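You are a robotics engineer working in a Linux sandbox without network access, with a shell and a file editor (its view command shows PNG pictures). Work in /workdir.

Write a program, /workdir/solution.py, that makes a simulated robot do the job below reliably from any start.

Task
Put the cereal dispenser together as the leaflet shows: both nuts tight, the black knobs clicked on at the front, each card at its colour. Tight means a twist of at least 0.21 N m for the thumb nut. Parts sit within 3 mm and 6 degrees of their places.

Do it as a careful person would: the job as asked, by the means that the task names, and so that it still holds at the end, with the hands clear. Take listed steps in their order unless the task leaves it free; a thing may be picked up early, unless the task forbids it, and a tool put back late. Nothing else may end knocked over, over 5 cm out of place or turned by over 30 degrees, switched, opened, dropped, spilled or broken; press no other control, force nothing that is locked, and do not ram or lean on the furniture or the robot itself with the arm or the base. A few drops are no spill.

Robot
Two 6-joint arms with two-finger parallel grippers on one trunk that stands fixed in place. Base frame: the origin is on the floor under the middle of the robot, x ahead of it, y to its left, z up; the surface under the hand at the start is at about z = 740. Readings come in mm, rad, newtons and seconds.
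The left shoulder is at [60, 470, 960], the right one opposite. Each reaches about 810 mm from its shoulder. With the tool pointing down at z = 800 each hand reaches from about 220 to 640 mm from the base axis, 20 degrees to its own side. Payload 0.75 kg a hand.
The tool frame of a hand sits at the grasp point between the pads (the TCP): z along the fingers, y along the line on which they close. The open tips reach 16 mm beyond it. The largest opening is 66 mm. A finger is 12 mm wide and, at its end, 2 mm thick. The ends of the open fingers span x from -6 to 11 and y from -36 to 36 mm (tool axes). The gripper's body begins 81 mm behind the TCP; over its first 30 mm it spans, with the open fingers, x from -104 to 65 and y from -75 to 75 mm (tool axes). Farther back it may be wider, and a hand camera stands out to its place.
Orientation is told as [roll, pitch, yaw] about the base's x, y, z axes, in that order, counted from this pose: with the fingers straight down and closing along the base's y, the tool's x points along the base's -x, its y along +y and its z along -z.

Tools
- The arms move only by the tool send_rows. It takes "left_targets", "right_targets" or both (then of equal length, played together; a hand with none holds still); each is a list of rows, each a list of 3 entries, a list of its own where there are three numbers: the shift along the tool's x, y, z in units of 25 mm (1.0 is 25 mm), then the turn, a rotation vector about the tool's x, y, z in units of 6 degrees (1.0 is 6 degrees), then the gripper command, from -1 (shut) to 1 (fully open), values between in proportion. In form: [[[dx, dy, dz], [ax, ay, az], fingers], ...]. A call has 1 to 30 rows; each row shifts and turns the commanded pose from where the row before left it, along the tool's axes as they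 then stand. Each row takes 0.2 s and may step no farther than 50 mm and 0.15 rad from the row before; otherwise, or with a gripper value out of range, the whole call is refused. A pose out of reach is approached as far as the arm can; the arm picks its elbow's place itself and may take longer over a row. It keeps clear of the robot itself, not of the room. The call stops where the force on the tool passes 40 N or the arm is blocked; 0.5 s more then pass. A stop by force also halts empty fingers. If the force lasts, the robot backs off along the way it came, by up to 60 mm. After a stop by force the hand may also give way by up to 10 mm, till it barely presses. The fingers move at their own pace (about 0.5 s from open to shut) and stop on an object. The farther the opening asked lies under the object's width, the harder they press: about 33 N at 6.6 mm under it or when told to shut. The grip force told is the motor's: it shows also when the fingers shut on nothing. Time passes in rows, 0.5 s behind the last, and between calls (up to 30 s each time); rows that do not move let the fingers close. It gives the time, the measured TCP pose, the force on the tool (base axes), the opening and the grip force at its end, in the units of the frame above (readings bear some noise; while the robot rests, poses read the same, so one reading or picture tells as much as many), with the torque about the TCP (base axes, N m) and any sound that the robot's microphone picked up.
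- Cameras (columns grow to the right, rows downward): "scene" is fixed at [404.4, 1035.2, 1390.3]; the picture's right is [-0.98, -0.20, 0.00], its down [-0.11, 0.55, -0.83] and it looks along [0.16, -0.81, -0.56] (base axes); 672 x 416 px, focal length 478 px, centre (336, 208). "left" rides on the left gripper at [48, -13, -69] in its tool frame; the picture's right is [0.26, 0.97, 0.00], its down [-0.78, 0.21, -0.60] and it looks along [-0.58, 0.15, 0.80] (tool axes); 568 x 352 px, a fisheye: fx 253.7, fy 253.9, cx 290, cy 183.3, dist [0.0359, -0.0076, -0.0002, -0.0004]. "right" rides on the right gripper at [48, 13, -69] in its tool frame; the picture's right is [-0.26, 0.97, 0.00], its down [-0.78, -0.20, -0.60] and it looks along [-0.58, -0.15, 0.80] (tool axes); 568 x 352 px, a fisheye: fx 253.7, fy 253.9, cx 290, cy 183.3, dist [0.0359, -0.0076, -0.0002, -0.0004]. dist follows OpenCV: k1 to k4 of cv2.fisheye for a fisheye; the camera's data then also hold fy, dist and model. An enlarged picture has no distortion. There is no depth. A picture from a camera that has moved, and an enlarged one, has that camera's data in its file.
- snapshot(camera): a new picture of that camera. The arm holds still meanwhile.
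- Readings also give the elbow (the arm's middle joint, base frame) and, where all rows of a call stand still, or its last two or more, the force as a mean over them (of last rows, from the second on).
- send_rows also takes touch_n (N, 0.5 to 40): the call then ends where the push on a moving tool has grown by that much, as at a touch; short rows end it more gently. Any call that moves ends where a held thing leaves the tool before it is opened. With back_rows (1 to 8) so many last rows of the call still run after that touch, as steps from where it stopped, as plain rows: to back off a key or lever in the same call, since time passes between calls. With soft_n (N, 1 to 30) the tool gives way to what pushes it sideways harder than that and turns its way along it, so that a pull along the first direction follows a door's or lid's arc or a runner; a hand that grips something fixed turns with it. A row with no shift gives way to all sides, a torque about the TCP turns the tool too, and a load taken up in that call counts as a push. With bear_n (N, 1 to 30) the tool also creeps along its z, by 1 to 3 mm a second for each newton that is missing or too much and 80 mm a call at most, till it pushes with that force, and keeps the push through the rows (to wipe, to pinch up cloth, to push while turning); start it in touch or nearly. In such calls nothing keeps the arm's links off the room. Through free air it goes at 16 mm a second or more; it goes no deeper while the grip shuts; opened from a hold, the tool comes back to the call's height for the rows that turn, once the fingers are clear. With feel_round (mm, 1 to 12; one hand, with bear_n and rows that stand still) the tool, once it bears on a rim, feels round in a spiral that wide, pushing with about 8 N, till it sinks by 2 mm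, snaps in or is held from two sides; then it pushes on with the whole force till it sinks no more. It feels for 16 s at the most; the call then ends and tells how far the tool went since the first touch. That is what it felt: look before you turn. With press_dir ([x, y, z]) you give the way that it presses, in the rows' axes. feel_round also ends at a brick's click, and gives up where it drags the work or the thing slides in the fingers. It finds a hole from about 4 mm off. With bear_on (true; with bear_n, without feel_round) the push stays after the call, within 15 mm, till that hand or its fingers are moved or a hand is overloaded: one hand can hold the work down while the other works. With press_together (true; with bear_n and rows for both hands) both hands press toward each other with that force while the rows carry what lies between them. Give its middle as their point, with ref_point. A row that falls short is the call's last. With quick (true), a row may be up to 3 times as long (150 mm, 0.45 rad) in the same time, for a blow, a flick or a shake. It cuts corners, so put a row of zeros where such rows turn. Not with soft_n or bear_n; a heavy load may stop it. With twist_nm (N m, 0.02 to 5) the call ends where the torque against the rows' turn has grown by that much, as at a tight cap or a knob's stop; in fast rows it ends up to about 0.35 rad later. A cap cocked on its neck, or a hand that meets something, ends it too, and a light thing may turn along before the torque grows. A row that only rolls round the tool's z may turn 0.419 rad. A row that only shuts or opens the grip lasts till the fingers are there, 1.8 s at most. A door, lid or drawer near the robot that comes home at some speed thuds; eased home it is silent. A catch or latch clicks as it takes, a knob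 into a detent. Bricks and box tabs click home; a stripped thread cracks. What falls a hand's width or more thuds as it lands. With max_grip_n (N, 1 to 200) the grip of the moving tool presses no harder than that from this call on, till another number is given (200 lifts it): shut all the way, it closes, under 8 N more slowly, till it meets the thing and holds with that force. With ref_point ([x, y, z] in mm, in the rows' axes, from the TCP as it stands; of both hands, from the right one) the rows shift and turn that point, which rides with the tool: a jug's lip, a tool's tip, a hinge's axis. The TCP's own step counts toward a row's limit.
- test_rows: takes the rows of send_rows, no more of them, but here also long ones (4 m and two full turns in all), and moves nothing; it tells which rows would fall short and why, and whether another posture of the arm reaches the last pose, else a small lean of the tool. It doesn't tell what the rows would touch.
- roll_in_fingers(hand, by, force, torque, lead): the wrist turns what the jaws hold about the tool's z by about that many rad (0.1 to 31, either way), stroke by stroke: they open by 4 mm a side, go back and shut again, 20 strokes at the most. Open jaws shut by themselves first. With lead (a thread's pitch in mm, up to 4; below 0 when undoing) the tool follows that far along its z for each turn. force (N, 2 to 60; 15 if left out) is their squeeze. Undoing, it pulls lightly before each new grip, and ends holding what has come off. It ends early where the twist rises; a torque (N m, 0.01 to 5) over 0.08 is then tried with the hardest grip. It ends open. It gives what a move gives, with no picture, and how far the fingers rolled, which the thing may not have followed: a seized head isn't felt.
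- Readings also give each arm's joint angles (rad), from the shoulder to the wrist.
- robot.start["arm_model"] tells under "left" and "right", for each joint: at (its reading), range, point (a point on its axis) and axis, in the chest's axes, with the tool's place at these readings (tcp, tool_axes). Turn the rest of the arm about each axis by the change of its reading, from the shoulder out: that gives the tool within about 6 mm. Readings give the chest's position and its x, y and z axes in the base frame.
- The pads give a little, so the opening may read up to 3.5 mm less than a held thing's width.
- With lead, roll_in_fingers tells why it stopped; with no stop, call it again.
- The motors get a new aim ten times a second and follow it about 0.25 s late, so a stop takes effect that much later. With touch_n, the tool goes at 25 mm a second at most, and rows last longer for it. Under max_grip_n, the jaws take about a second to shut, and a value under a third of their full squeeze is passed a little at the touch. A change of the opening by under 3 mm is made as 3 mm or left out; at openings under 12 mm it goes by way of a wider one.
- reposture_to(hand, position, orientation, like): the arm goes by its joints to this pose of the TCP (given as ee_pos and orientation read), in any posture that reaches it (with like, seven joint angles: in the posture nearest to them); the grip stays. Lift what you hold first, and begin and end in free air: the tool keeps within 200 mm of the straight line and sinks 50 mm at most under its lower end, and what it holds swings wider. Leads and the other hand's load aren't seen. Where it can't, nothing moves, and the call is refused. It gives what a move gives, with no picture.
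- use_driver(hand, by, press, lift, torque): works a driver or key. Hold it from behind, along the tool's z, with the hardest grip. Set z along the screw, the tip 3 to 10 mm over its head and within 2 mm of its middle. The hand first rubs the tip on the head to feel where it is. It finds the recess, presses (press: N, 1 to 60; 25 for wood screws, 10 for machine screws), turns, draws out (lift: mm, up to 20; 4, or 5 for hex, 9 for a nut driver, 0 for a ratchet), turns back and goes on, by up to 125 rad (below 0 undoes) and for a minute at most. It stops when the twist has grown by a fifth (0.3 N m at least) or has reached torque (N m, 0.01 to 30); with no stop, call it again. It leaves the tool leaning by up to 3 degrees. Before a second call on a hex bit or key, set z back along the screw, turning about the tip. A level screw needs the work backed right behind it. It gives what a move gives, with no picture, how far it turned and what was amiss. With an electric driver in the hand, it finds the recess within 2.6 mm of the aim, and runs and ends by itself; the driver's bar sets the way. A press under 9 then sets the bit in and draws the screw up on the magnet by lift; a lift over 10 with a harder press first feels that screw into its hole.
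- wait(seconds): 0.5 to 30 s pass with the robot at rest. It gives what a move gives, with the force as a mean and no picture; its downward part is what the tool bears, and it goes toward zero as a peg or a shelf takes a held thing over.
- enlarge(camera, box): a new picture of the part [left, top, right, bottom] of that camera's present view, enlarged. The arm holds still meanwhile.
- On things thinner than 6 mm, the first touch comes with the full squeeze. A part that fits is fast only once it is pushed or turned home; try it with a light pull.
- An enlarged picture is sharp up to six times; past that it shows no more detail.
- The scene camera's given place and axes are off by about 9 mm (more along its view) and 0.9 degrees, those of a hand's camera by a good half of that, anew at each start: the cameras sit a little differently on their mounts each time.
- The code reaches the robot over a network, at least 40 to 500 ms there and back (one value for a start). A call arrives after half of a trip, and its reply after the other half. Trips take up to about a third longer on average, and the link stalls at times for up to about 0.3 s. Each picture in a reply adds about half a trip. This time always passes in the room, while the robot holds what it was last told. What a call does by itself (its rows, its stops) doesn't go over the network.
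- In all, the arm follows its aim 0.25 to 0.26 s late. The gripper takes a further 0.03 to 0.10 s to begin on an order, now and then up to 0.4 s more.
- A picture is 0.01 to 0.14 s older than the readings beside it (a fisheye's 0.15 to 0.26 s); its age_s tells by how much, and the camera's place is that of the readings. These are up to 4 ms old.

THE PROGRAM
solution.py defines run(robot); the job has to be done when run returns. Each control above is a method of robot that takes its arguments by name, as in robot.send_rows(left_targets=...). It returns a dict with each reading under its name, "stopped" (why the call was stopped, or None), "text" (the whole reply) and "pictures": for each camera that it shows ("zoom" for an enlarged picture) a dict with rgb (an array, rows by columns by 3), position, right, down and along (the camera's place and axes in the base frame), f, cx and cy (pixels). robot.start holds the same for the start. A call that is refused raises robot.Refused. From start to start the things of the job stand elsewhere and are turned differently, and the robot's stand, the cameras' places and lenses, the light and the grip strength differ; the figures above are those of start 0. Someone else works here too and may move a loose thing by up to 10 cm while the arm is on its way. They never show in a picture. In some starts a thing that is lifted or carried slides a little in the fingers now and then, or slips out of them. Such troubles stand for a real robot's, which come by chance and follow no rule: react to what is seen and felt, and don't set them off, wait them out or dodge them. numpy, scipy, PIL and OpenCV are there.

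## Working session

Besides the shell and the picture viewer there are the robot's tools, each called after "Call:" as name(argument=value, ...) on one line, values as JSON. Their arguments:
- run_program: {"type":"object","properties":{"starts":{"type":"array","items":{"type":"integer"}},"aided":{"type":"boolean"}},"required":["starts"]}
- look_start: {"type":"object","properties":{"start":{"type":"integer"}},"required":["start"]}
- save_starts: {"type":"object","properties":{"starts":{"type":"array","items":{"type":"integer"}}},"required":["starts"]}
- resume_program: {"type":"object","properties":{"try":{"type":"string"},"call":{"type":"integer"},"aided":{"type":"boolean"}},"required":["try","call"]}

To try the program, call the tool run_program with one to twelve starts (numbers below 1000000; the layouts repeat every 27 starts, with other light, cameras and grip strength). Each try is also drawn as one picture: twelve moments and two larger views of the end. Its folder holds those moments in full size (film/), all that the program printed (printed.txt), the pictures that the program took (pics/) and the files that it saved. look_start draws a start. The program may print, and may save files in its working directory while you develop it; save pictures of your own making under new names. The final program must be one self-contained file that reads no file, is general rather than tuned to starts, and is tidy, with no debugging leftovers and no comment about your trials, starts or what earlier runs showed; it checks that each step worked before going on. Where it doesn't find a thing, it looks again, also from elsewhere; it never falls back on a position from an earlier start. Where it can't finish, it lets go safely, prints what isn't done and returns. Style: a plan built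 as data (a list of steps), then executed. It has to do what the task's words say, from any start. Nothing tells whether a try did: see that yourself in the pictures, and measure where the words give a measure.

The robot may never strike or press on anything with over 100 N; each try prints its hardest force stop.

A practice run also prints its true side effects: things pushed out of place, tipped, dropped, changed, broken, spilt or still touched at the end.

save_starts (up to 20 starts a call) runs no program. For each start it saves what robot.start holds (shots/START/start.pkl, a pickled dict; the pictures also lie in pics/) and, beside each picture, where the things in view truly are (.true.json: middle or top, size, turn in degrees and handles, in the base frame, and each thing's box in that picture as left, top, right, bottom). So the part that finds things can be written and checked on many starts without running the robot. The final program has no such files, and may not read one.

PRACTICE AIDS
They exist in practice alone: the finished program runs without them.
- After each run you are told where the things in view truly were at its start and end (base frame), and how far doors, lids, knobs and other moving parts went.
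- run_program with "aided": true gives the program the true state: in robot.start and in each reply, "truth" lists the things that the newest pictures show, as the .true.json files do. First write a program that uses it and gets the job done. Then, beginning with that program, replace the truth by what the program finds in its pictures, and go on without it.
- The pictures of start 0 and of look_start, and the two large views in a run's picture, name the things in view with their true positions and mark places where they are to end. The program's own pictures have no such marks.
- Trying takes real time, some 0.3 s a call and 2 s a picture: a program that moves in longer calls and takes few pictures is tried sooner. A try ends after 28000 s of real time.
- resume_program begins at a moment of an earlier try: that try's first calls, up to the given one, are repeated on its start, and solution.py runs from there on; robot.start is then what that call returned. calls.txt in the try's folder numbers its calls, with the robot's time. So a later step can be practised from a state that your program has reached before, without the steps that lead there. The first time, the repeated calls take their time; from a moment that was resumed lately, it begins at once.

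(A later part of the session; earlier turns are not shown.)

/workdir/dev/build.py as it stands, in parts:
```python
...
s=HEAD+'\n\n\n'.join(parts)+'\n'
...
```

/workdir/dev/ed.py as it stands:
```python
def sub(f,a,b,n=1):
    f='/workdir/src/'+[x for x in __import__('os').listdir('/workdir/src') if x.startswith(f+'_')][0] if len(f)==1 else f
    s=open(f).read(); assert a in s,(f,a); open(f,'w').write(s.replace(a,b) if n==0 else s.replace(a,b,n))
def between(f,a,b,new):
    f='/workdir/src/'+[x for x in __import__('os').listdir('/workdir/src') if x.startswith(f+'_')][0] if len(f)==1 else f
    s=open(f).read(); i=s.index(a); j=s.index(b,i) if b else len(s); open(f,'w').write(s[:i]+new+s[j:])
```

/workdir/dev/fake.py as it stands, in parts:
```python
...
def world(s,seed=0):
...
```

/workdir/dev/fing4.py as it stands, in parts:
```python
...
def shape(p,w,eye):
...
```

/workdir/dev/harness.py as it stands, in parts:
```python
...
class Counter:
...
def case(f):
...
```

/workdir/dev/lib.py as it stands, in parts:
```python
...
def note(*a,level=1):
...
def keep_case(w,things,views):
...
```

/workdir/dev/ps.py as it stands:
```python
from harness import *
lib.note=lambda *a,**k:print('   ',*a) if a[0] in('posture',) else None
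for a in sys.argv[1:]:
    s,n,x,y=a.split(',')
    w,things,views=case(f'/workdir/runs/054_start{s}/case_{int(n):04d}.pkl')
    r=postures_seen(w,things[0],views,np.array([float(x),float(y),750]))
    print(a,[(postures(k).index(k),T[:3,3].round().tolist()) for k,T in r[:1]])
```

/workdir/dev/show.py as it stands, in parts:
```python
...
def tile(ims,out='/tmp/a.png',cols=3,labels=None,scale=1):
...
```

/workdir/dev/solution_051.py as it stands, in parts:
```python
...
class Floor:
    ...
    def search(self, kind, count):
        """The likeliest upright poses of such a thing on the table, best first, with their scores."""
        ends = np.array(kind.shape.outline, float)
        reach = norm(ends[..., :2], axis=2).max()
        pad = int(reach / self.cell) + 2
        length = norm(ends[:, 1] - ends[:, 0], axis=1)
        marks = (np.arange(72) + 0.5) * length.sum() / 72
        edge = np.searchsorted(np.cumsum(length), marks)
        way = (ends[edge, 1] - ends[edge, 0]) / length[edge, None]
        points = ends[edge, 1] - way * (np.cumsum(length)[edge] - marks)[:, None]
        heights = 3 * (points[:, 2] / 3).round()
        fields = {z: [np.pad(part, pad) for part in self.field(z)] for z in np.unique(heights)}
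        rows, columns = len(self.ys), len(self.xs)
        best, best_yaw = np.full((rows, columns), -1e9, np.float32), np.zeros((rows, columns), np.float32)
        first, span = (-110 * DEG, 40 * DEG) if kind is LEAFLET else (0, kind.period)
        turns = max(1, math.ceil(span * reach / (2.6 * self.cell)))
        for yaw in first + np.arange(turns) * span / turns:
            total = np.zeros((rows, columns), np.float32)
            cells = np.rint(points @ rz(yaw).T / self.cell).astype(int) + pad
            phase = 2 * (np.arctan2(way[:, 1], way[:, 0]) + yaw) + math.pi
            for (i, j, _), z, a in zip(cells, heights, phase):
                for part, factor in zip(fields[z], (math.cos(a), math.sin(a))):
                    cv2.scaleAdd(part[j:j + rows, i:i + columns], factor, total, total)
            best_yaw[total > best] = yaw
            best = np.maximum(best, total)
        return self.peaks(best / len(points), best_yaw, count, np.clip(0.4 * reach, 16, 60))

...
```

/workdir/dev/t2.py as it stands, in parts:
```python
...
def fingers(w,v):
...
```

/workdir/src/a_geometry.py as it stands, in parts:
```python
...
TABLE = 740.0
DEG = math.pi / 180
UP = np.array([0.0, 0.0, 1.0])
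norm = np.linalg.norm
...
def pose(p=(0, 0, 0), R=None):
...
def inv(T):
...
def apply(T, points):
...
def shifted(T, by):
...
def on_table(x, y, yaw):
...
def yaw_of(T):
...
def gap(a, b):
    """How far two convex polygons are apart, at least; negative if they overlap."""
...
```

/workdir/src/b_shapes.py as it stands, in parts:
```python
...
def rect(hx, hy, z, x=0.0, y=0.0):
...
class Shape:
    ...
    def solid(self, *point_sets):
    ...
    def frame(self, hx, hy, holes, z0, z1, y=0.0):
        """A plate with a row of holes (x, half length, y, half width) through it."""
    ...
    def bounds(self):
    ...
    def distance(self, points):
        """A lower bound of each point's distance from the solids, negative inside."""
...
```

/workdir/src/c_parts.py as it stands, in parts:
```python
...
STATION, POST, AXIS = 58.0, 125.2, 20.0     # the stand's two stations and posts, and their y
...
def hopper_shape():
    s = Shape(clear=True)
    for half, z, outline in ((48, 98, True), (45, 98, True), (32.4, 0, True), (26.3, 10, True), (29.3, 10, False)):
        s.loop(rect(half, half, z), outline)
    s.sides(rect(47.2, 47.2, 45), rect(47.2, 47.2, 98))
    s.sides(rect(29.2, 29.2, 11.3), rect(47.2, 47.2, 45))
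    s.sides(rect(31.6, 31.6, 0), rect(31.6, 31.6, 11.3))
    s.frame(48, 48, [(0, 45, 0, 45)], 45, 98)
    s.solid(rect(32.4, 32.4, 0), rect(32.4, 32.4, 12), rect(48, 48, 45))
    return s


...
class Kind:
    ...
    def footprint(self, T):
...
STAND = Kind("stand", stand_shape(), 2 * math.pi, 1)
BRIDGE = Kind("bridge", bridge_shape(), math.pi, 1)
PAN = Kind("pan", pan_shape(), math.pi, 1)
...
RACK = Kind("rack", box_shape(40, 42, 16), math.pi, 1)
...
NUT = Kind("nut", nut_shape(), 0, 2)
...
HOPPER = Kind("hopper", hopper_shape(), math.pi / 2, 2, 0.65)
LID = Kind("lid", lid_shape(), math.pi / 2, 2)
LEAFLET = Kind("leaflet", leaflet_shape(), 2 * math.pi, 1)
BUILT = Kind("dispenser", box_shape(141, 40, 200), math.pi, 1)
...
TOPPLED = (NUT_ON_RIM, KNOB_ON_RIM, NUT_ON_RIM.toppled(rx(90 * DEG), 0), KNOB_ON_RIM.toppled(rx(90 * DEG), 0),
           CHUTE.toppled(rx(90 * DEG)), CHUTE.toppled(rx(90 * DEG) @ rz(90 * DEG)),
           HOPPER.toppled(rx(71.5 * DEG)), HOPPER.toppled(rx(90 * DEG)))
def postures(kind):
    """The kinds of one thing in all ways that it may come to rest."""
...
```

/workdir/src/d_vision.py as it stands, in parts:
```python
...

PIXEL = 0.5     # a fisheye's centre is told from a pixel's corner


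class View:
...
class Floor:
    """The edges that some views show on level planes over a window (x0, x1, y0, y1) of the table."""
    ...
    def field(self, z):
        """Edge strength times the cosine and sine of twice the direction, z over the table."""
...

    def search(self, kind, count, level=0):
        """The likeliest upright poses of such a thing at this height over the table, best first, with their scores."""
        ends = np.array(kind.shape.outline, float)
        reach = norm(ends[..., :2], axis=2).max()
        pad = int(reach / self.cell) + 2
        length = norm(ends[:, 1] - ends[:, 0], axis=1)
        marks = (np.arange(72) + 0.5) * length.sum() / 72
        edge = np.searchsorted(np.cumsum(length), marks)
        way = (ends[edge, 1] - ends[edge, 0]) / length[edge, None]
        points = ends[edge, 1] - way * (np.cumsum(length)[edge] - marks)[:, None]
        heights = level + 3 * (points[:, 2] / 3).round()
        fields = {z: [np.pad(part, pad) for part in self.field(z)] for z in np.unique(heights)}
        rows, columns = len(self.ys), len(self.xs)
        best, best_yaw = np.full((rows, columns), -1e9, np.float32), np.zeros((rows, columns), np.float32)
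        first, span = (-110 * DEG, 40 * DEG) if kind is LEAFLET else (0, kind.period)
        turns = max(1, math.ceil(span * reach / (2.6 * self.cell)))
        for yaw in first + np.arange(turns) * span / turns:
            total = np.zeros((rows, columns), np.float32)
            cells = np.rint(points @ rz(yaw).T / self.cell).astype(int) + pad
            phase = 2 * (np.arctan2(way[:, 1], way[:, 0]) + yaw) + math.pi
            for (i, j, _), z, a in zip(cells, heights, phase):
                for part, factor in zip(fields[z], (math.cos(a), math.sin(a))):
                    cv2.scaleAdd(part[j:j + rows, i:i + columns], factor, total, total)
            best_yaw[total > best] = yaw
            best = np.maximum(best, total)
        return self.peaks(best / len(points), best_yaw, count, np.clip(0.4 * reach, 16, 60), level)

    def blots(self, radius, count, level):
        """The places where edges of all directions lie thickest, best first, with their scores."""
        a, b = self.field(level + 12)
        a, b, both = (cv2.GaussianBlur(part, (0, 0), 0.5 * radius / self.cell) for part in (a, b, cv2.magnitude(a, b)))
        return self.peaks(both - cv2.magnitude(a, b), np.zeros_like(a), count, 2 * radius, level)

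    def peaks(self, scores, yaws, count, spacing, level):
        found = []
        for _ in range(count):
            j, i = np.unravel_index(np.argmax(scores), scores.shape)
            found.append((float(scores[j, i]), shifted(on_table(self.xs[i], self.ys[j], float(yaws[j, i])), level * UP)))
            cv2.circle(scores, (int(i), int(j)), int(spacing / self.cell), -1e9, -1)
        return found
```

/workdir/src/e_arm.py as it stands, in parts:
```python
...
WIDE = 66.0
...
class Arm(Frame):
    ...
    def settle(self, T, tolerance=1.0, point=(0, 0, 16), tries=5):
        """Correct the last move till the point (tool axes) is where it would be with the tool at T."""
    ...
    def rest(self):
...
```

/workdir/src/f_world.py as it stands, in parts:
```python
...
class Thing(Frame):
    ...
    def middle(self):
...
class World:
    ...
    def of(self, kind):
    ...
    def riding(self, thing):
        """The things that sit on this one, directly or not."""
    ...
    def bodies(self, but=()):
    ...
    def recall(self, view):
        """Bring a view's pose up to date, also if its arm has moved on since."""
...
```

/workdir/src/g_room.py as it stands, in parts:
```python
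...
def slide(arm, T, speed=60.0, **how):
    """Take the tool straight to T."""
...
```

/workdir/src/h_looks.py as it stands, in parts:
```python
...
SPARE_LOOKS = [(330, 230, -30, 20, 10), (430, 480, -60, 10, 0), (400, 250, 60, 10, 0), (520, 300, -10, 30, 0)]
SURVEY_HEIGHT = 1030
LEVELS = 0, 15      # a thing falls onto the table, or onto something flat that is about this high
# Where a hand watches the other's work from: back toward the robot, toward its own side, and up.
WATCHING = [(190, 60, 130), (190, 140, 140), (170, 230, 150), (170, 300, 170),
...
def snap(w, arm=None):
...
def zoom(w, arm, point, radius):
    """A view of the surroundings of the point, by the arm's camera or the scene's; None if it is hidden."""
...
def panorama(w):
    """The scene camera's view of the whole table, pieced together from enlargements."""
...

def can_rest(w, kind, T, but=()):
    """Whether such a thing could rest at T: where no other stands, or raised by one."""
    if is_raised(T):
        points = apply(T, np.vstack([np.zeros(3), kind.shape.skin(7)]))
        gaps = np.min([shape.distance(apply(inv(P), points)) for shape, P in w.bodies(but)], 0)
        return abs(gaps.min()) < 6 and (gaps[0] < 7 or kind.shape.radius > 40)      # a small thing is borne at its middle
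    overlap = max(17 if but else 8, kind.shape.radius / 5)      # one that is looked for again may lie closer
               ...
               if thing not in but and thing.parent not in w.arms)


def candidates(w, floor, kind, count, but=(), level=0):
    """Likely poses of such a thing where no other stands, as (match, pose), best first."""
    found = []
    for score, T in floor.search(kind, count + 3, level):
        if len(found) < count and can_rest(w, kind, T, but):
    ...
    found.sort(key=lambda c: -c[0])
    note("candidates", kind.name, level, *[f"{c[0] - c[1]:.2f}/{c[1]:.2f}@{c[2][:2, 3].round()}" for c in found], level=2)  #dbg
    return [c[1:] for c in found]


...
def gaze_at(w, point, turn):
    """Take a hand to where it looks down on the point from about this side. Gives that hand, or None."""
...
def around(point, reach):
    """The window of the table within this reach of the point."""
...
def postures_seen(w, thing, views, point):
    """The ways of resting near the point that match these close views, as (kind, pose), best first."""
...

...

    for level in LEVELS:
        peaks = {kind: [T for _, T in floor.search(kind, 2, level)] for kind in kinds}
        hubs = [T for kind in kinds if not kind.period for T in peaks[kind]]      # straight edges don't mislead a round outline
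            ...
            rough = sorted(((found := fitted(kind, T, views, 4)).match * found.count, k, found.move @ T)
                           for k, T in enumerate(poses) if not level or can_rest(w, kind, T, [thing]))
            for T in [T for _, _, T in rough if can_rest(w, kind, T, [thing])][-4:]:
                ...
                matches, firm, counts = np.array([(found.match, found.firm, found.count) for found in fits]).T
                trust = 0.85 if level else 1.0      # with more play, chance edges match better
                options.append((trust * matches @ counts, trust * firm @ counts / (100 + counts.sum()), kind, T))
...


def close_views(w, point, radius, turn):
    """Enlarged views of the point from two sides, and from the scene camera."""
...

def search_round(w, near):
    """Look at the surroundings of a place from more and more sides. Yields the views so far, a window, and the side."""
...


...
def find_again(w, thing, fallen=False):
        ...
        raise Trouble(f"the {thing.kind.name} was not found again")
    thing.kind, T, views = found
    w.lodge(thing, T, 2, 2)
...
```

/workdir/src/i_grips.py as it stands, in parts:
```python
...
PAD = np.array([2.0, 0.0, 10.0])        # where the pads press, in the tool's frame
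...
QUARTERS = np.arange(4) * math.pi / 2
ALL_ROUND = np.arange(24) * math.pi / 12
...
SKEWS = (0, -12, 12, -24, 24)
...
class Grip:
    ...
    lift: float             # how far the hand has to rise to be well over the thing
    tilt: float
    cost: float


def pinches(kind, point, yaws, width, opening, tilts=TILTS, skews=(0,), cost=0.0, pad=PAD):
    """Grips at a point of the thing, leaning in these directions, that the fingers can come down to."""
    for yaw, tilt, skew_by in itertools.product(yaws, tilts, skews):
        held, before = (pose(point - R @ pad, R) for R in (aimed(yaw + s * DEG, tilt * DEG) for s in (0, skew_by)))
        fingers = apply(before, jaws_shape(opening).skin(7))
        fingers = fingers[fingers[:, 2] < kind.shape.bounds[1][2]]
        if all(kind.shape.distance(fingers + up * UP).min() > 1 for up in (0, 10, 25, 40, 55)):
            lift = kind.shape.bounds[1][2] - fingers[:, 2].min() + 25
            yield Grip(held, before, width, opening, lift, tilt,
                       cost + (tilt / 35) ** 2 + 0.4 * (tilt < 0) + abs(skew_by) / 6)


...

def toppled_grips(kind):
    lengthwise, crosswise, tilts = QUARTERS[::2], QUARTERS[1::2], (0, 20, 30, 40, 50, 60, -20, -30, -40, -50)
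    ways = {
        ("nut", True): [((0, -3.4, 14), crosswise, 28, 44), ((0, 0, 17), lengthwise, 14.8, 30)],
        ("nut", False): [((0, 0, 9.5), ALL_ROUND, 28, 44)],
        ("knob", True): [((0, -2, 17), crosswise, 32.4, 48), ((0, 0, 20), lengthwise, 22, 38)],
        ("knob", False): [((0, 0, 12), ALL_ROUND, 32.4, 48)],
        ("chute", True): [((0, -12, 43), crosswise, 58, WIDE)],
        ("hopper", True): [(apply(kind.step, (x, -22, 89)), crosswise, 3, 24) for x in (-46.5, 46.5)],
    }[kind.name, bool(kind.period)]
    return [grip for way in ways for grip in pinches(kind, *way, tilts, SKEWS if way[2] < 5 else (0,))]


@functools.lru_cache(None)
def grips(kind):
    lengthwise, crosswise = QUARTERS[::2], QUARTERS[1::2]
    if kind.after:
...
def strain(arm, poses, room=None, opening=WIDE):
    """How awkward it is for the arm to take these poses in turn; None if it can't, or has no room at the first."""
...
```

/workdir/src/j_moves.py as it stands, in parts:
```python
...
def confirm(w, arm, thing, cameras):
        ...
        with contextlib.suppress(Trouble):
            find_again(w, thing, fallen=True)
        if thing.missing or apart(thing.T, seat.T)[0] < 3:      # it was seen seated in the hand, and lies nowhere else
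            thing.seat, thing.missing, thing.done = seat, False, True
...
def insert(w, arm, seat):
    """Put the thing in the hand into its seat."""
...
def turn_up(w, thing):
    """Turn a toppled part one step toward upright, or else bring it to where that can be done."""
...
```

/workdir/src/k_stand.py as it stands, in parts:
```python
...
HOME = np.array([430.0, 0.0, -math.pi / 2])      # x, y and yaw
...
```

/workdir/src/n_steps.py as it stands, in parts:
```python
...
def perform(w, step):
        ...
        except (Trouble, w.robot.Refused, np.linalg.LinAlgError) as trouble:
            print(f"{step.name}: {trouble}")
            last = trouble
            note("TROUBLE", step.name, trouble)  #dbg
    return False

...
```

```bash
cd /workdir/dev && cat > lying.py <<'E'
from fake import *
import collections
lib.note=lambda *a,**k:None
def cleared(s):
    w=world(s); w.when=-1
    st=w.of(STAND)[0]; w.rest(st,on_table(*HOME),1,1)
    w.things=[t for t in w.things if t.kind in(STAND,LEAFLET) or t.kind in(RACK,LID) and gap(t.footprint,st.footprint)>20]
    b=w.rest(Thing(BUILT),on_table(*HOME)@pose((0,AXIS,0)),1,1); b.parent,b.local=st,pose((0,AXIS,0))
    return w
for kind in [k for k in TOPPLED if k.name in sys.argv[1:]]:
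    c=collections.Counter(); rng=np.random.default_rng(1); bad=[]; t0=time.time()
    for n in range(30):
        w=cleared(n%27)
        while True:
            T=on_table(rng.uniform(290,620),rng.uniform(-450,450),rng.uniform(0,6.28))
            if all(gap(kind.footprint(T),t.footprint)>3 for t in w.things): break
        t=w.rest(Thing(kind),T,1,1); k=0
        try:
            while t.kind.after and k<5: turn_up(w,t); k+=1
            c[k]+=1
        except Trouble as e: c[str(e)]+=1; bad.append(np.r_[T[:2,3],yaw_of(T)/DEG].round().astype(int).tolist())
    print(kind.name,len(grips(kind)),dict(c),bad,round(time.time()-t0))
E
python3 lying.py hopper chute knob nut; grep -n "def frame" -A14 ../src/b_shapes.py | cut -d- -f2-;  grep -n "def jaws_shape" -B12 -A14 ../src/e_arm.py | cut -d- -f2-; grep -n "\.before\|grip.lift" ../src/*.py | cut -c1-170
```

```text
nut 40 {1: 10, 2: 15, 'no grip serves to right the nut': 5} [[563, -82, -162], [546, 102, -30], [585, -70, -148], [344, -112, 114], [576, 119, -68]] 20
knob 40 {1: 11, 2: 14, 'no grip serves to right the knob': 5} [[563, -82, -162], [546, 102, -30], [585, -70, -148], [344, -112, 114], [576, 119, -68]] 19
nut 240 {2: 28, 'no grip serves to right the nut': 2} [[563, -82, -162], [585, -70, -148]] 34
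knob 240 {2: 28, 'no grip serves to right the knob': 2} [[563, -82, -162], [585, -70, -148]] 32
chute 20 {1: 18, 2: 8, 'no grip serves to right the chute': 4} [[563, -82, -162], [546, 102, -30], [585, -70, -148], [576, 119, -68]] 10
chute 20 {1: 18, 2: 8, 'no grip serves to right the chute': 4} [[563, -82, -162], [546, 102, -30], [585, -70, -148], [576, 119, -68]] 10
hopper 82 {1: 21, 'no grip serves to right the hopper': 9} [[603, -169, 152], [563, -82, -162], [585, -70, -148], [518, -289, 143], [576, 119, -68], [619, -231, 92], [314, -218, -85], [608, -89, 106], [410, 235, 10]] 7
hopper 0 {'no grip serves to right the hopper': 30} [[459, 405, 52], [603, -169, 152], [563, -82, -162], [299, 228, -166], [399, 260, 109], [357, -214, -90], [381, -305, -11], [303, 26, 165], [486, -216, -58], [339, 288, -114], [550, -278, -71], [353, -377, -52], [574, 339, 170], [380, -444, -128], [608, -315, 174], [585, -70, -148], [298, 156, -29], [563, 347, -122], [371, 242, 76], [564, -394, -63], [518, -289, 143], [292, -214, 152], [576, 119, -68], [619, -231, 92], [314, -218, -85], [484, 306, -99], [326, -267, 102], [611, 247, -75], [451, -258, 48], [457, 257, 106]] 1
50:    def frame(self, hx, hy, holes, z0, z1, y=0.0):
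        """A plate with a row of holes (x, half length, y, half width) through it."""
        ends = [-hx] + [e for h in holes for e in (h[0] - h[1], h[0] + h[1])] + [hx]
        for x0, x1 in zip(ends[::2], ends[1::2]):
            self.block(x0, x1, y - hy, y + hy, z0, z1)
        self.block(-hx, hx, y - hy, holes[0][2] - holes[0][3], z0, z1)
        self.block(-hx, hx, holes[0][2] + holes[0][3], y + hy, z0, z1)

    def segments(self, eye):
        """All edges as (n, 2, 3), with the outlines of the rods as seen from the eye."""
        found = list(self.edges)
        for a, b, r in self.rods:
            axis = unit(b - a)
            out = eye - a - axis * ((eye - a) @ axis)
            c = min(0.999, r / (norm(out) + 1e-9))
    """The straight edges of both fingers that the hand's camera sees, in the tool's frame."""
    s = Shape(clear=True)
    for k in (-1, 1):
        at = functools.partial(finger_point, k, width)
        s.line(at(7.5, 16, 1.4), at(18.3, -39.6, 20.5))
        s.line(at(7.5, 16), at(18.3, -39.6))
        s.sides([at(7.5, 16), at(-2.5, 16), at(1.15, -2), at(1.15, -2)],
                [at(-2.5, 16), at(-27.3, -53.6), at(-17.1, -53.6), at(9.8, -45.6)])
    return s


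@functools.lru_cache(None)
41:def jaws_shape(width):
    """The solids of the fingers, in the tool's frame."""
    s = Shape()
    for k in (-1, 1):
        tip, waist, root = (16, -2.5, 7.5, 1.6), (-40, -22.5, 18.4, 21), (-81, -30, 24, 22)
        for rings in ((tip, waist), (waist, (-50, -26, 27, 22), root)):
            s.solid([finger_point(k, width, x, z, out) for z, *xs, thick in rings for x in xs for out in (0, thick)])
    return s


@functools.lru_cache(None)
def palm_shape(sign):
    """The solids of the hand's body and its cameras, in the tool's frame."""
    s = Shape()
    s.block(-25, 25, -78, 78, -112, -81)
../src/i_grips.py:122:    heights = 0, -5, grip.lift / 2, grip.lift + 8
../src/i_grips.py:123:    return strain(arm, (shifted(T @ grip.before, up * UP) for up in heights), room, grip.opening)
../src/i_grips.py:128:    lift = max(seat.depth + 22, grip.lift)
../src/j_moves.py:27:    make_room(w, arm, [arm.solve(thing.T @ grip.before)])
../src/j_moves.py:28:    over = shifted(thing.T @ grip.before, grip.lift * UP)
../src/j_moves.py:44:    T = thing.T @ grip.before
../src/j_moves.py:45:    slide(arm, shifted(T, (grip.lift - 19) * UP), 80)
../src/j_moves.py:46:    arm.settle(shifted(T, (grip.lift - 19) * UP), 1.2, tries=2)
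../src/j_moves.py:72:    w.loosen(thing, (1.2, 0.4, 1.2), (1.5, 2, 1.5 + apart(grip.pose, grip.before)[1] / DEG / 4), pad_pose(arm))
../src/j_moves.py:89:        thing.grip = replace(thing.grip, pose=inv(thing.local), lift=thing.grip.lift + 10)
../src/j_moves.py:112:    slide(arm, shifted(arm.T, thing.grip.lift * seat.T[:3, 2]), 70, learn=False)
../src/k_stand.py:148:    slide(arm, shifted(arm.T, grip.lift * UP), 80, learn=False)
```

```bash
cd /workdir/dev && python3 - <<'E'
from ed import *
sub('i','''    tilt: float
    cost: float

''','''    tilt: float
    cost: float
    slant: float            # how far the hand goes along the thing's y for each mm that it rises

    def over(self, T, up):
        """The tool's pose that high on its way down to a thing that stands at T."""
        return shifted(T @ self.before, up * (UP + self.slant * T[:3, 1]))

''')
sub('i','skews=(0,), cost=0.0, pad=PAD):','skews=(0,), cost=0.0, pad=PAD, slant=0.0):')
sub('i','''        if all(kind.shape.distance(fingers + up * UP).min() > 1 for up in (0, 10, 25, 40, 55)):
            lift = kind.shape.bounds[1][2] - fingers[:, 2].min() + 25
            yield Grip(held, before, width, opening, lift, tilt,
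                       cost + (tilt / 35) ** 2 + 0.4 * (tilt < 0) + abs(skew_by) / 6)
''','''        if all(kind.shape.distance(fingers + (0, up * slant, up)).min() > 1 for up in (0, 10, 25, 40, 55)):
            lift = 55 if slant else kind.shape.bounds[1][2] - fingers[:, 2].min() + 25
            yield Grip(held, before, width, opening, lift, tilt,
                       cost + (tilt / 35) ** 2 + 0.4 * (tilt < 0) + abs(skew_by) / 6, slant)
''')
between('i','def toppled_grips','@functools.lru_cache(None)\ndef grips','''def toppled_grips(kind):
    lengthwise, crosswise, tilts = QUARTERS[::2], QUARTERS[1::2], (0, 20, 30, 40, 50, 60, -20, -30, -40, -50)
    if kind.after is HOPPER:        # by a side wall, through the mouth or at the collar
        return [grip for side in (-1, 1) for x, y, z, slant in ((46.5, -22, 89, -0.7), (46.5, 22, 90, -0.7), (30.9, 12, 0, 0.9))
                for grip in pinches(kind, apply(kind.step, (side * x, y, z)), crosswise, 3, 24, tilts, SKEWS, slant=slant)]
    ways = {
        ("nut", True): [((0, -3.4, 14), crosswise, 28, 44), ((0, 0, 17), lengthwise, 14.8, 30)],
        ("nut", False): [((0, 0, 9.5), ALL_ROUND, 28, 44)],
        ("knob", True): [((0, -2, 17), crosswise, 32.4, 48), ((0, 0, 20), lengthwise, 22, 38)],
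        ("knob", False): [((0, 0, 12), ALL_ROUND, 32.4, 48)],
        ("chute", True): [((0, -12, 43), crosswise, 58, WIDE)],
    }[kind.name, bool(kind.period)]
    return [grip for way in ways for grip in pinches(kind, *way, tilts)]


''')
sub('i','''    heights = 0, -5, grip.lift / 2, grip.lift + 8
    return strain(arm, (shifted(T @ grip.before, up * UP) for up in heights), room, grip.opening)''','''    return strain(arm, (grip.over(T, up) for up in (0, -5, grip.lift / 2, grip.lift + 8)), room, grip.opening)''')
sub('j','over = shifted(thing.T @ grip.before, grip.lift * UP)','over = grip.over(thing.T, grip.lift)')
sub('j','''    slide(arm, shifted(T, (grip.lift - 19) * UP), 80)
    arm.settle(shifted(T, (grip.lift - 19) * UP), 1.2, tries=2)
    slide(arm, shifted(T, 1.5 * UP), 50, learn=False)
''','''    slide(arm, grip.over(thing.T, grip.lift - 19), 80)
    arm.settle(grip.over(thing.T, grip.lift - 19), 1.2, tries=2)
    slide(arm, grip.over(thing.T, 1.5), 50, learn=False)
''')
sub('j','thing.grip.lift * seat.T[:3, 2]), 70','thing.grip.lift * seat.T[:3, :3] @ (0, thing.grip.slant, 1)), 70')
sub('c','''    s.solid(rect(32.4, 32.4, 0), rect(32.4, 32.4, 12), rect(48, 48, 45))''','''    s.frame(32.4, 32.4, [(0, 29.3, 0, 29.3)], 0, 8)
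    s.solid(rect(32.4, 32.4, 8), rect(32.4, 32.4, 12), rect(48, 48, 45))''')
E
python3 lying.py hopper; python3 - <<'E'
import sys; sys.path.insert(0,'/workdir/dev')
from lib import *
import collections
for k in TOPPLED[-2:]:
    print(collections.Counter((tuple(apply(inv(k.step)@g.pose,PAD)[1:].round().tolist()),g.tilt) for g in grips(k) if g.tilt>=0))
E
```

```text
hopper 150 {1: 21, 2: 6, 'a pose is out of reach': 1, 'no grip serves to right the hopper': 2} [[518, -289, 143], [576, 119, -68], [608, -89, 106]] 14
hopper 106 {1: 22, 2: 6, 'a pose is out of reach': 1, 'no grip serves to right the hopper': 1} [[585, -70, -148], [576, 119, -68]] 14
Counter({((-22.0, 89.0), 30): 10, ((-22.0, 89.0), 40): 10, ((-22.0, 89.0), 50): 10, ((-22.0, 89.0), 60): 10, ((22.0, 90.0), 50): 8, ((22.0, 90.0), 60): 8, ((-22.0, 89.0), 20): 6, ((22.0, 90.0), 40): 6, ((22.0, 90.0), 30): 4, ((12.0, 0.0), 50): 4, ((12.0, 0.0), 60): 4, ((12.0, 0.0), 40): 2})
Counter({((-22.0, 89.0), 50): 10, ((-22.0, 89.0), 60): 10, ((-22.0, 89.0), 40): 8, ((-22.0, 89.0), 30): 6, ((22.0, 90.0), 60): 6, ((22.0, 90.0), 50): 4, ((12.0, 0.0), 40): 4, ((12.0, 0.0), 50): 4, ((12.0, 0.0), 60): 4, ((22.0, 90.0), 40): 2, ((12.0, 0.0), 30): 2})
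```

```bash
cd /workdir/dev && awk -F'[][ ]' '$2>=457 && $2<=486' ../runs/054_start109/log.txt | grep -v "CREEP" | cut -c1-250 | head -20; ls ../runs/054_start109/case_04[5-8]*; python3 - <<'E'
import sys; sys.path.insert(0,'/workdir/dev')
from harness import *
f=sorted(glob.glob('/workdir/runs/054_start109/case_048*'))[0]
w,things,views=case(f)
tile([v.rgb for v in views],'/tmp/a.png',3,scale=.8)
E
```

```text
[457 664s 796w] DROP bridge row 10/34 from [511. 267. 873.] to ([513.0, 271.0, 766.0], 31.0, 8, [740.0, 793.0])
[457 664s 796w] SAY bridge on the posts dropped
[463 671s 802w] . candidates bridge 0 0.20/0.31@[420. 211.]
[466 675s 807w] . candidates bridge 0 0.24/0.32@[420. 211.] 0.14/0.25@[367. 179.]
[469 682s 813w] . candidates bridge 0 0.23/0.31@[420. 211.] 0.14/0.22@[371. 182.]
[480 686s 822w] . candidates bridge 0 0.23/0.29@[420. 211.]
[485 696s 832w] posture 0:200/0.13@[569 301  20]31 0:200/0.13@[569 301  20]-149 0:180/0.21@[419 211   0]-149 0:170/0.18@[419 211   0]31 0:50/0.05@[511 271  17]120
[485 696s 832w] found again bridge 0 [419. 211.   0.] -149 lean 0
[485 696s 832w] free up bridge ['knob']
[485 696s 832w] aside knob (np.float64(1.1), 'left', 0, array([516., 484.]), [], False)
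[485 696s 832w] SAY bridge on the posts the bridge is out of reach
../runs/054_start109/case_0451.pkl
../runs/054_start109/case_0485.pkl
```

View /tmp/a.png

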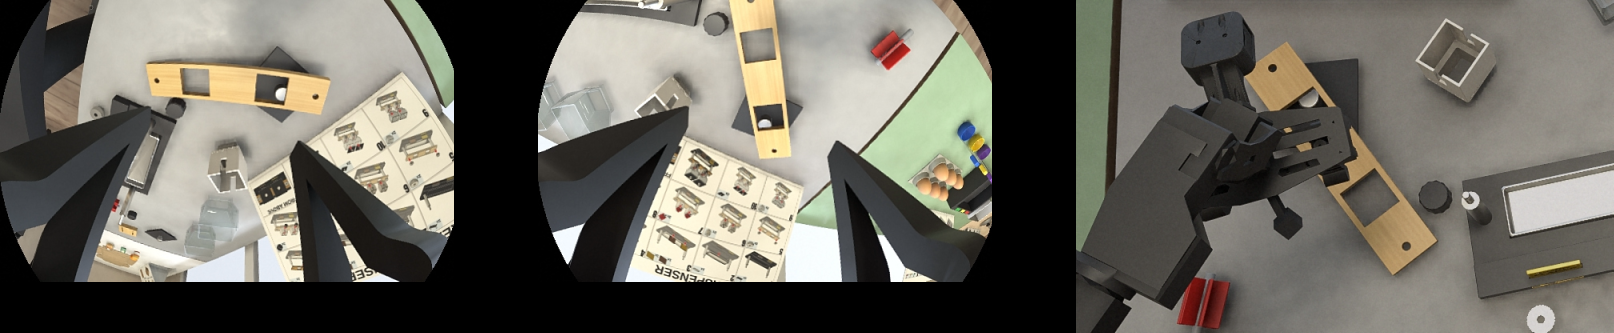

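```bash
cd /workdir/dev && grep -n "^def r[xyz]" ../src/a_geometry.py; python3 - <<'E'
from ed import *
sub('d','''    def search(self, kind, count, level=0):
        """The likeliest upright poses of such a thing at this height over the table, best first, with their scores."""
        ends = np.array(kind.shape.outline, float)
''','''    def search(self, kind, count, rest=FLAT):
        """The likeliest poses of such a thing, raised and leaning as the rest tells, best first, with their scores."""
        ends = apply(rest, kind.shape.outline)
''')
sub('d','heights = level + 3 * (points','heights = 3 * (points')
sub('d','else (0, kind.period)','else (0, kind.period if rest[2, 2] == 1 else 2 * math.pi)')
sub('d','np.clip(0.4 * reach, 16, 60), level)','np.clip(0.4 * reach, 16, 60), rest)')
sub('d','def blots(self, radius, count, level):','def blots(self, radius, count, rest):')
sub('d','self.field(level + 12)','self.field(rest[2, 3] + 12)')
sub('d','count, 2 * radius, level)','count, 2 * radius, rest)')
sub('d','count, spacing, level):','count, spacing, rest):')
sub('d','shifted(on_table(self.xs[i], self.ys[j], float(yaws[j, i])), level * UP)))','on_table(self.xs[i], self.ys[j], float(yaws[j, i])) @ rest))')
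sub('d',"PIXEL = 0.5     # a fisheye's centre is told from a pixel's corner\n","PIXEL = 0.5     # a fisheye's centre is told from a pixel's corner\nFLAT, RAISED = pose(), pose(15 * UP)        # how a thing rests on the table, and on something low\n")
sub('h','LEVELS = 0, 15      # a thing falls onto the table, or onto something flat that is about this high\n','')
sub('h','def candidates(w, floor, kind, count, but=(), level=0):','def candidates(w, floor, kind, count, but=(), rest=FLAT):')
sub('h','floor.search(kind, count + 3, level)','floor.search(kind, count + 3, rest)')
sub('h','note("candidates", kind.name, level,','note("candidates", kind.name, rest[2, 3],')
sub('h','''def can_rest(w, kind''','''def rests(kind):
    """How a fallen thing may rest. A wide one may also be propped up at an end or a side."""
    sides = zip((ry, rx), kind.shape.bounds[1]) if kind in (BRIDGE, PAN, LID) else ()
    return [FLAT, RAISED] + [pose(up * UP, turn(up / half)) for turn, half in sides for up in (9, 21) if up < half / 2]


def can_rest(w, kind''')
sub('h','''    for level in LEVELS:
        peaks = {kind: [T for _, T in floor.search(kind, 2, level)] for kind in kinds}''','''    for rest in rests(thing.kind):
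        peaks = {kind: [T for _, T in floor.search(kind, 2, rest)] for kind in kinds}''')
sub('h','if not level or can_rest(w, kind, T, [thing]))','if rest is FLAT or can_rest(w, kind, T, [thing]))')
sub('h','trust = 0.85 if level else 1.0      #','trust = 1.0 if rest is FLAT else 0.85       #')
between('h','def search_round','    thing.kind, T, views = found','''def look_nearby(w, near):
    """Look at the surroundings of a place from more and more sides. Yields the views so far, a window, and the side."""
    views = []
    for reach, turn in ((150, 0), (170, 0.9), (220, -0.9), (600, 0)):
        arm = gaze_at(w, near, turn)
        views += filter(None, [arm and snap(w, arm), zoom(w, None, near, reach) if reach < 300 else panorama(w)])
        yield [w.recall(view) for view in views], around(near, reach), turn


def look_all_over(w, near):
    """The same for one part of the table after another, nearest first."""
    for point in sorted(np.array(list(itertools.product(*SEARCHED, [TABLE + 10]))), key=lambda point: norm(point - near)):
        arms = (gaze_at(w, point, turn) for turn in (-0.5, 0.5))
        views = filter(None, [arm and snap(w, arm) for arm in arms] + [zoom(w, None, point, 170)])
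        yield [w.recall(view) for view in views], around(point, 170), 0.3


def standing_finds(w, thing, near, look):
    """Yields where the thing is seen to stand as it did: (kind, pose, views)."""
    for views, window, _ in look(w, near):
        floor = Floor(views, window, 2.0, [t.body for t in w.of(LEAFLET)])
        for match, T in candidates(w, floor, thing.kind, 3, [thing, *w.riding(thing)])[:1]:
            if match >= 0.38 * thing.kind.plain:
                yield thing.kind, T, views


def fallen_finds(w, thing, near, look):
    """Yields where and how the thing is seen to lie, from close by: (kind, pose, views)."""
    radius, dismissed = thing.kind.shape.radius, []

    def suspects():
        yield near, 0
        for views, window, turn in look(w, near):
            keep_case(w, [thing], views)  #dbg
            floor = Floor(views, window, 2.0, w.bodies([thing]))
            shaped = sorted((-match, *apply(T, kind.shape.middle)) for kind in postures(thing.kind) for rest in (FLAT, RAISED)
                            for match, T in candidates(w, floor, kind, 3, [thing], rest)[:1] if match >= 0.3 * kind.plain)
            low, high = ([T[:3, 3] + 10 * UP for _, T in floor.blots(radius, 12, rest) if can_rest(w, NUT, T, [thing])]
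                         for rest in (FLAT, RAISED))
            note("suspects", np.round(low[:3]).tolist(), np.round(high[:3]).tolist(), np.round(shaped, 2).tolist())  #dbg
            more = len(views) // 4
            for point in low[:1] + [np.array(found[1:]) for found in shaped] + high[:1 + more] + low[1:2 + more]:
                yield point, turn / 2

    for point, turn in suspects():
        if all(norm(point - other) > radius for other in dismissed):
            dismissed.append(point)
            close = close_views(w, point, radius + 25, turn)
            keep_case(w, [thing], close)  #dbg
            yield from ((kind, T, close) for kind, T in postures_seen(w, thing, [w.recall(view) for view in close], point))


class Lost(Trouble):
    """A thing was looked for all over the table in vain."""


def find_again(w, thing, fallen=False, looks=(look_nearby, look_all_over)):
    """Search for a thing that isn't where it was. One that has fallen may lie toppled, or on another."""
    thing.missing = True
    near = np.r_[thing.middle[:2], TABLE + 10]
    searches = [fallen_finds] if thing.kind.after or fallen and len(postures(thing.kind)) > 1 else [standing_finds, fallen_finds]
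    found = next((found for look in looks for search in searches for found in search(w, thing, near, look)), None)
    if not found:
        raise Lost(f"the {thing.kind.name} was not found again")
''')
sub('h','SURVEY_HEIGHT = 1030\n','SURVEY_HEIGHT = 1030\nSEARCHED = (340, 590), (-520, -260, 0, 260, 520)        # the x and y round which a lost thing is looked for\n')
sub('j','''            find_again(w, thing, fallen=True)
        if thing.missing or''','''            find_again(w, thing, fallen=True, looks=[look_nearby])
        if thing.missing or''')
sub('n','''            print(f"{step.name}: {trouble}")
''','''            print(f"{step.name}: {trouble}")
            if isinstance(last, Lost) and isinstance(trouble, Lost):
                break
''')
E
python3 ps.py 109,485,511,267 | cut -c1-220; sed -n '/^def pose/,/^def inv/p' ../src/a_geometry.py; grep -n "^def apply" -A3 ../src/a_geometry.py
```

```text
24:def rx(a):
29:def ry(a):
34:def rz(a):
    posture 0:220/0.19@[569 300  29]31 0:220/0.19@[569 300  29]-149 0:200/0.13@[569 301  20]31 0:200/0.14@[569 301  20]-149 0:170/0.18@[419 211   0]31
109,485,511,267 []
def pose(p=(0, 0, 0), R=None):
    T = np.eye(4)
    T[:3, 3] = p
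    if R is not None:
        T[:3, :3] = R
    return T


def inv(T):
59:def apply(T, points):
60-    return np.asarray(points, float) @ T[:3, :3].T + T[:3, 3]
61-
62-
```

```bash
cd /workdir && ls src dev | head -100 && wc -l src/*.py && cat dev/build.py
```

```text
dev:
KEEP
__pycache__
base.py
build.py
calib.pkl
calib.py
calib2.py
carry.py
droptest.py
ed.py
fake.py
fakefrom.py
fall
fd.py
fd2.py
finds.py
fing.py
fing2.py
fing3.py
fing4.py
fkfit.py
fv.py
harness.py
hy.py
hy2.py
lay.py
lg
lib.py
lowered.py
lying.py
m8.py
m8b.py
m8c.py
m8d.py
meas.py
measure.py
mv1.py
mv2.py
nutdrop.py
panev.py
panev2.py
panev3.py
panev4.py
panfit.py
pecks.py
pmodels.py
post.py
ps.py
q1.py
rect.py
remodel.py
s12.py
show.py
sl
slid.py
slid2.py
slip.py
solution_051.py
stub.py
t1.py
t110.py
t113.py
t115.py
t118.py
t2.py
t3.py
t4.py
t5.py
t6.py
t7.py
tr
v8.py
vf.py
wr0.py
wr1.py
wr2.py
wr3.py
wr4.py

src:
a_geometry.py
b_shapes.py
c_parts.py
d_vision.py
e_arm.py
f_world.py
g_room.py
h_looks.py
i_grips.py
j_moves.py
k_stand.py
l_nuts.py
m_knobs.py
n_steps.py
   136 src/a_geometry.py
   138 src/b_shapes.py
   239 src/c_parts.py
   267 src/d_vision.py
   317 src/e_arm.py
   195 src/f_world.py
   186 src/g_room.py
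   458 src/h_looks.py
   280 src/i_grips.py
   371 src/j_moves.py
   177 src/k_stand.py
    79 src/l_nuts.py
   134 src/m_knobs.py
   211 src/n_steps.py
  3188 total
import glob,re,ast,sys
HEAD='''"""Put the cereal dispenser together with two arms.

The parts are found by fitting their edges to the pictures. The same fits calibrate the arms and the
cameras, in one Kalman filter. The stand is drawn to where both hands reach it, and then the steps of
the leaflet follow, as listed in PLAN at the end of this file.
"""

'''
parts=[''.join(l for l in open(f) if not l.rstrip().endswith('#dbg')).strip('\n') for f in sorted(glob.glob('/workdir/src/[a-z]_*.py'))]
s=HEAD+'\n\n\n'.join(parts)+'\n'
ast.parse(s); assert not re.search(r'\bnote\(|DEV\b|dump_views|keep_case|#dbg',s)
open(sys.argv[1] if sys.argv[1:] else '/workdir/solution.py','w').write(s); print(s.count('\n'),'lines')
```

```bash
cd /workdir/dev && cat ps.py && sed -n 1,200p fake.py | tail -60
```

```text
from harness import *
lib.note=lambda *a,**k:print('   ',*a) if a[0] in('posture',) else None
for a in sys.argv[1:]:
    s,n,x,y=a.split(',')
    w,things,views=case(f'/workdir/runs/054_start{s}/case_{int(n):04d}.pkl')
    r=postures_seen(w,things[0],views,np.array([float(x),float(y),750]))
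    print(a,[(postures(k).index(k),T[:3,3].round().tolist()) for k,T in r[:1]])
        for _ in range(200):
            d=w.rng.uniform(30,100)*rz(w.rng.uniform(0,7))[:2,0]; T=on_table(*(thing.T[:2,3]+d),yaw_of(thing.T)+w.rng.normal()*.3)
            fp=thing.kind.footprint(T)
            if fp[:,0].min()>225 and all(gap(fp,x.footprint)>5 for x in w.things if x is not thing and x.parent is None):
                w.rest(thing,T,1,1); lib.note('free up','MOVED '+thing.kind.name); raise Moved('moved')
    _approach(w,arm,thing,grip)
lib.approach=approach
def do(w,step):
    for k in range(3):
        try: return step.action(w,*step.details)
        except Moved: pass
def world(s,seed=0):
    rng=np.random.default_rng(seed+s); r=R(); r.Refused=KeyError; r.start=pickle.load(open(f'/workdir/shots/{s}/start.pkl','rb')); w=World(r)
    for a in w.arms:
        a.nudge(rng.normal(size=24)*ARM_DOUBT*.6); a.q=a.solve(parked(a))
    cards=[]; w.rng=rng; w.when=rng.integers(1,22) if SEED else -1
    for t in lay.layout(s):
        c=t['centre']+rng.normal(size=3)*1.2*(SEED>0); T=on_table(c[0],c[1],(t['yaw']+rng.normal()*.7*(SEED>0))*DEG)
        if t['name']=='name card':
            if all(norm(T[:2,3]-P[:2,3])>20 for P in cards): cards.append(T)
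            continue
        k=NAMES[t['name']]
        if all(norm(T[:2,3]-x.T[:2,3])>15 for x in w.of(k)): w.rest(Thing(k),T,1,1)
    T=cards[0].copy(); T[:3,3]=(cards[0][:3,3]+cards[-1][:3,3])/2; w.rest(Thing(FULL_RACK),T,1,1)
    for k in KIT:
        while len(w.of(k))<k.count:
            T=on_table(rng.uniform(380,560),rng.uniform(-380,-150),rng.uniform(0,6))
            if all(gap(k.footprint(T),x.footprint)>15 for x in w.things): w.rest(Thing(k),T,1,1)
    x=w.of(PAN)[0].T[0,3]+370; y=w.of(BRIDGE)[0].T[1,3]+340
    while True:
        T=on_table(x,y,-math.pi/2)
        if all(gap(LEAFLET.footprint(T),t.footprint)>10 for t in w.things): break
        x+=5
    w.rest(Thing(LEAFLET),T,1,1)
    w.table=surely_table(w); unpack_rack(w)
    return w
def draw(w,label=''):
    im=np.full((280,480,3),255,np.uint8); P=lambda p:np.array([240-p[:,1]*.36,280-(p[:,0]-180)*.36]).T.astype(np.int32)
    for t in w.things: cv2.polylines(im,[P(t.footprint)],True,{STAND:(0,0,0),WHEEL:(255,0,0),CHUTE:(0,160,0),HOPPER:(0,128,255)}.get(t.kind,(160,100,0)),1)
    cv2.polylines(im,[P(w.table)],True,(200,200,200))
    cv2.putText(im,label,(5,20),0,.5,(0,0,0)); return im
if __name__=='__main__':
    lines=[]; verbose=len(sys.argv)==2
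    def nt(*a,level=1):
        if a[0] in('ways','aside','drags','drag','free up'): lines.append(a); verbose and print('  ',*a)
    lib.note=nt; ims=[]
    for s in (map(int,sys.argv[1:]) if sys.argv[1:] else range(27)):
        w=world(s,100*SEED); lines.clear(); t0=time.time(); STAT.clear(); res='ok'
        try:
            do(w,PLAN[1]); ims.append(draw(w,str(s)))
            w.cards=dict(zip((-1,1),w.of(CARD)[::1 if SEED%2 else -1]))
            for step in PLAN[2:]:
                if step.action is not match_cards: res=step.name; do(w,step)
            res='ok'
        except Trouble as e:
            res+=': '+str(e)
            if verbose: raise
        ways=[a for a in lines if a[0]=='ways']
        print(s,res,'| drags',sum(a[0]=='drag' for a in lines),'aside',[a[1]+('' if a[2] else '!') for a in lines if a[0]=='aside'],'free',[a[1] for a in lines if a[0]=='free up'],'| staged',[a[1] for a in ways if a[4] and (not a[3] or a[3][0]>=a[4][0]+.5)],'max',max([a[3][0] for a in ways if a[3]],default=0),round(time.time()-t0),'s cpu',round(STAT.get('t',0)),'s',flush=True)
    if ims: tile(ims,'/tmp/a.png',4)
```

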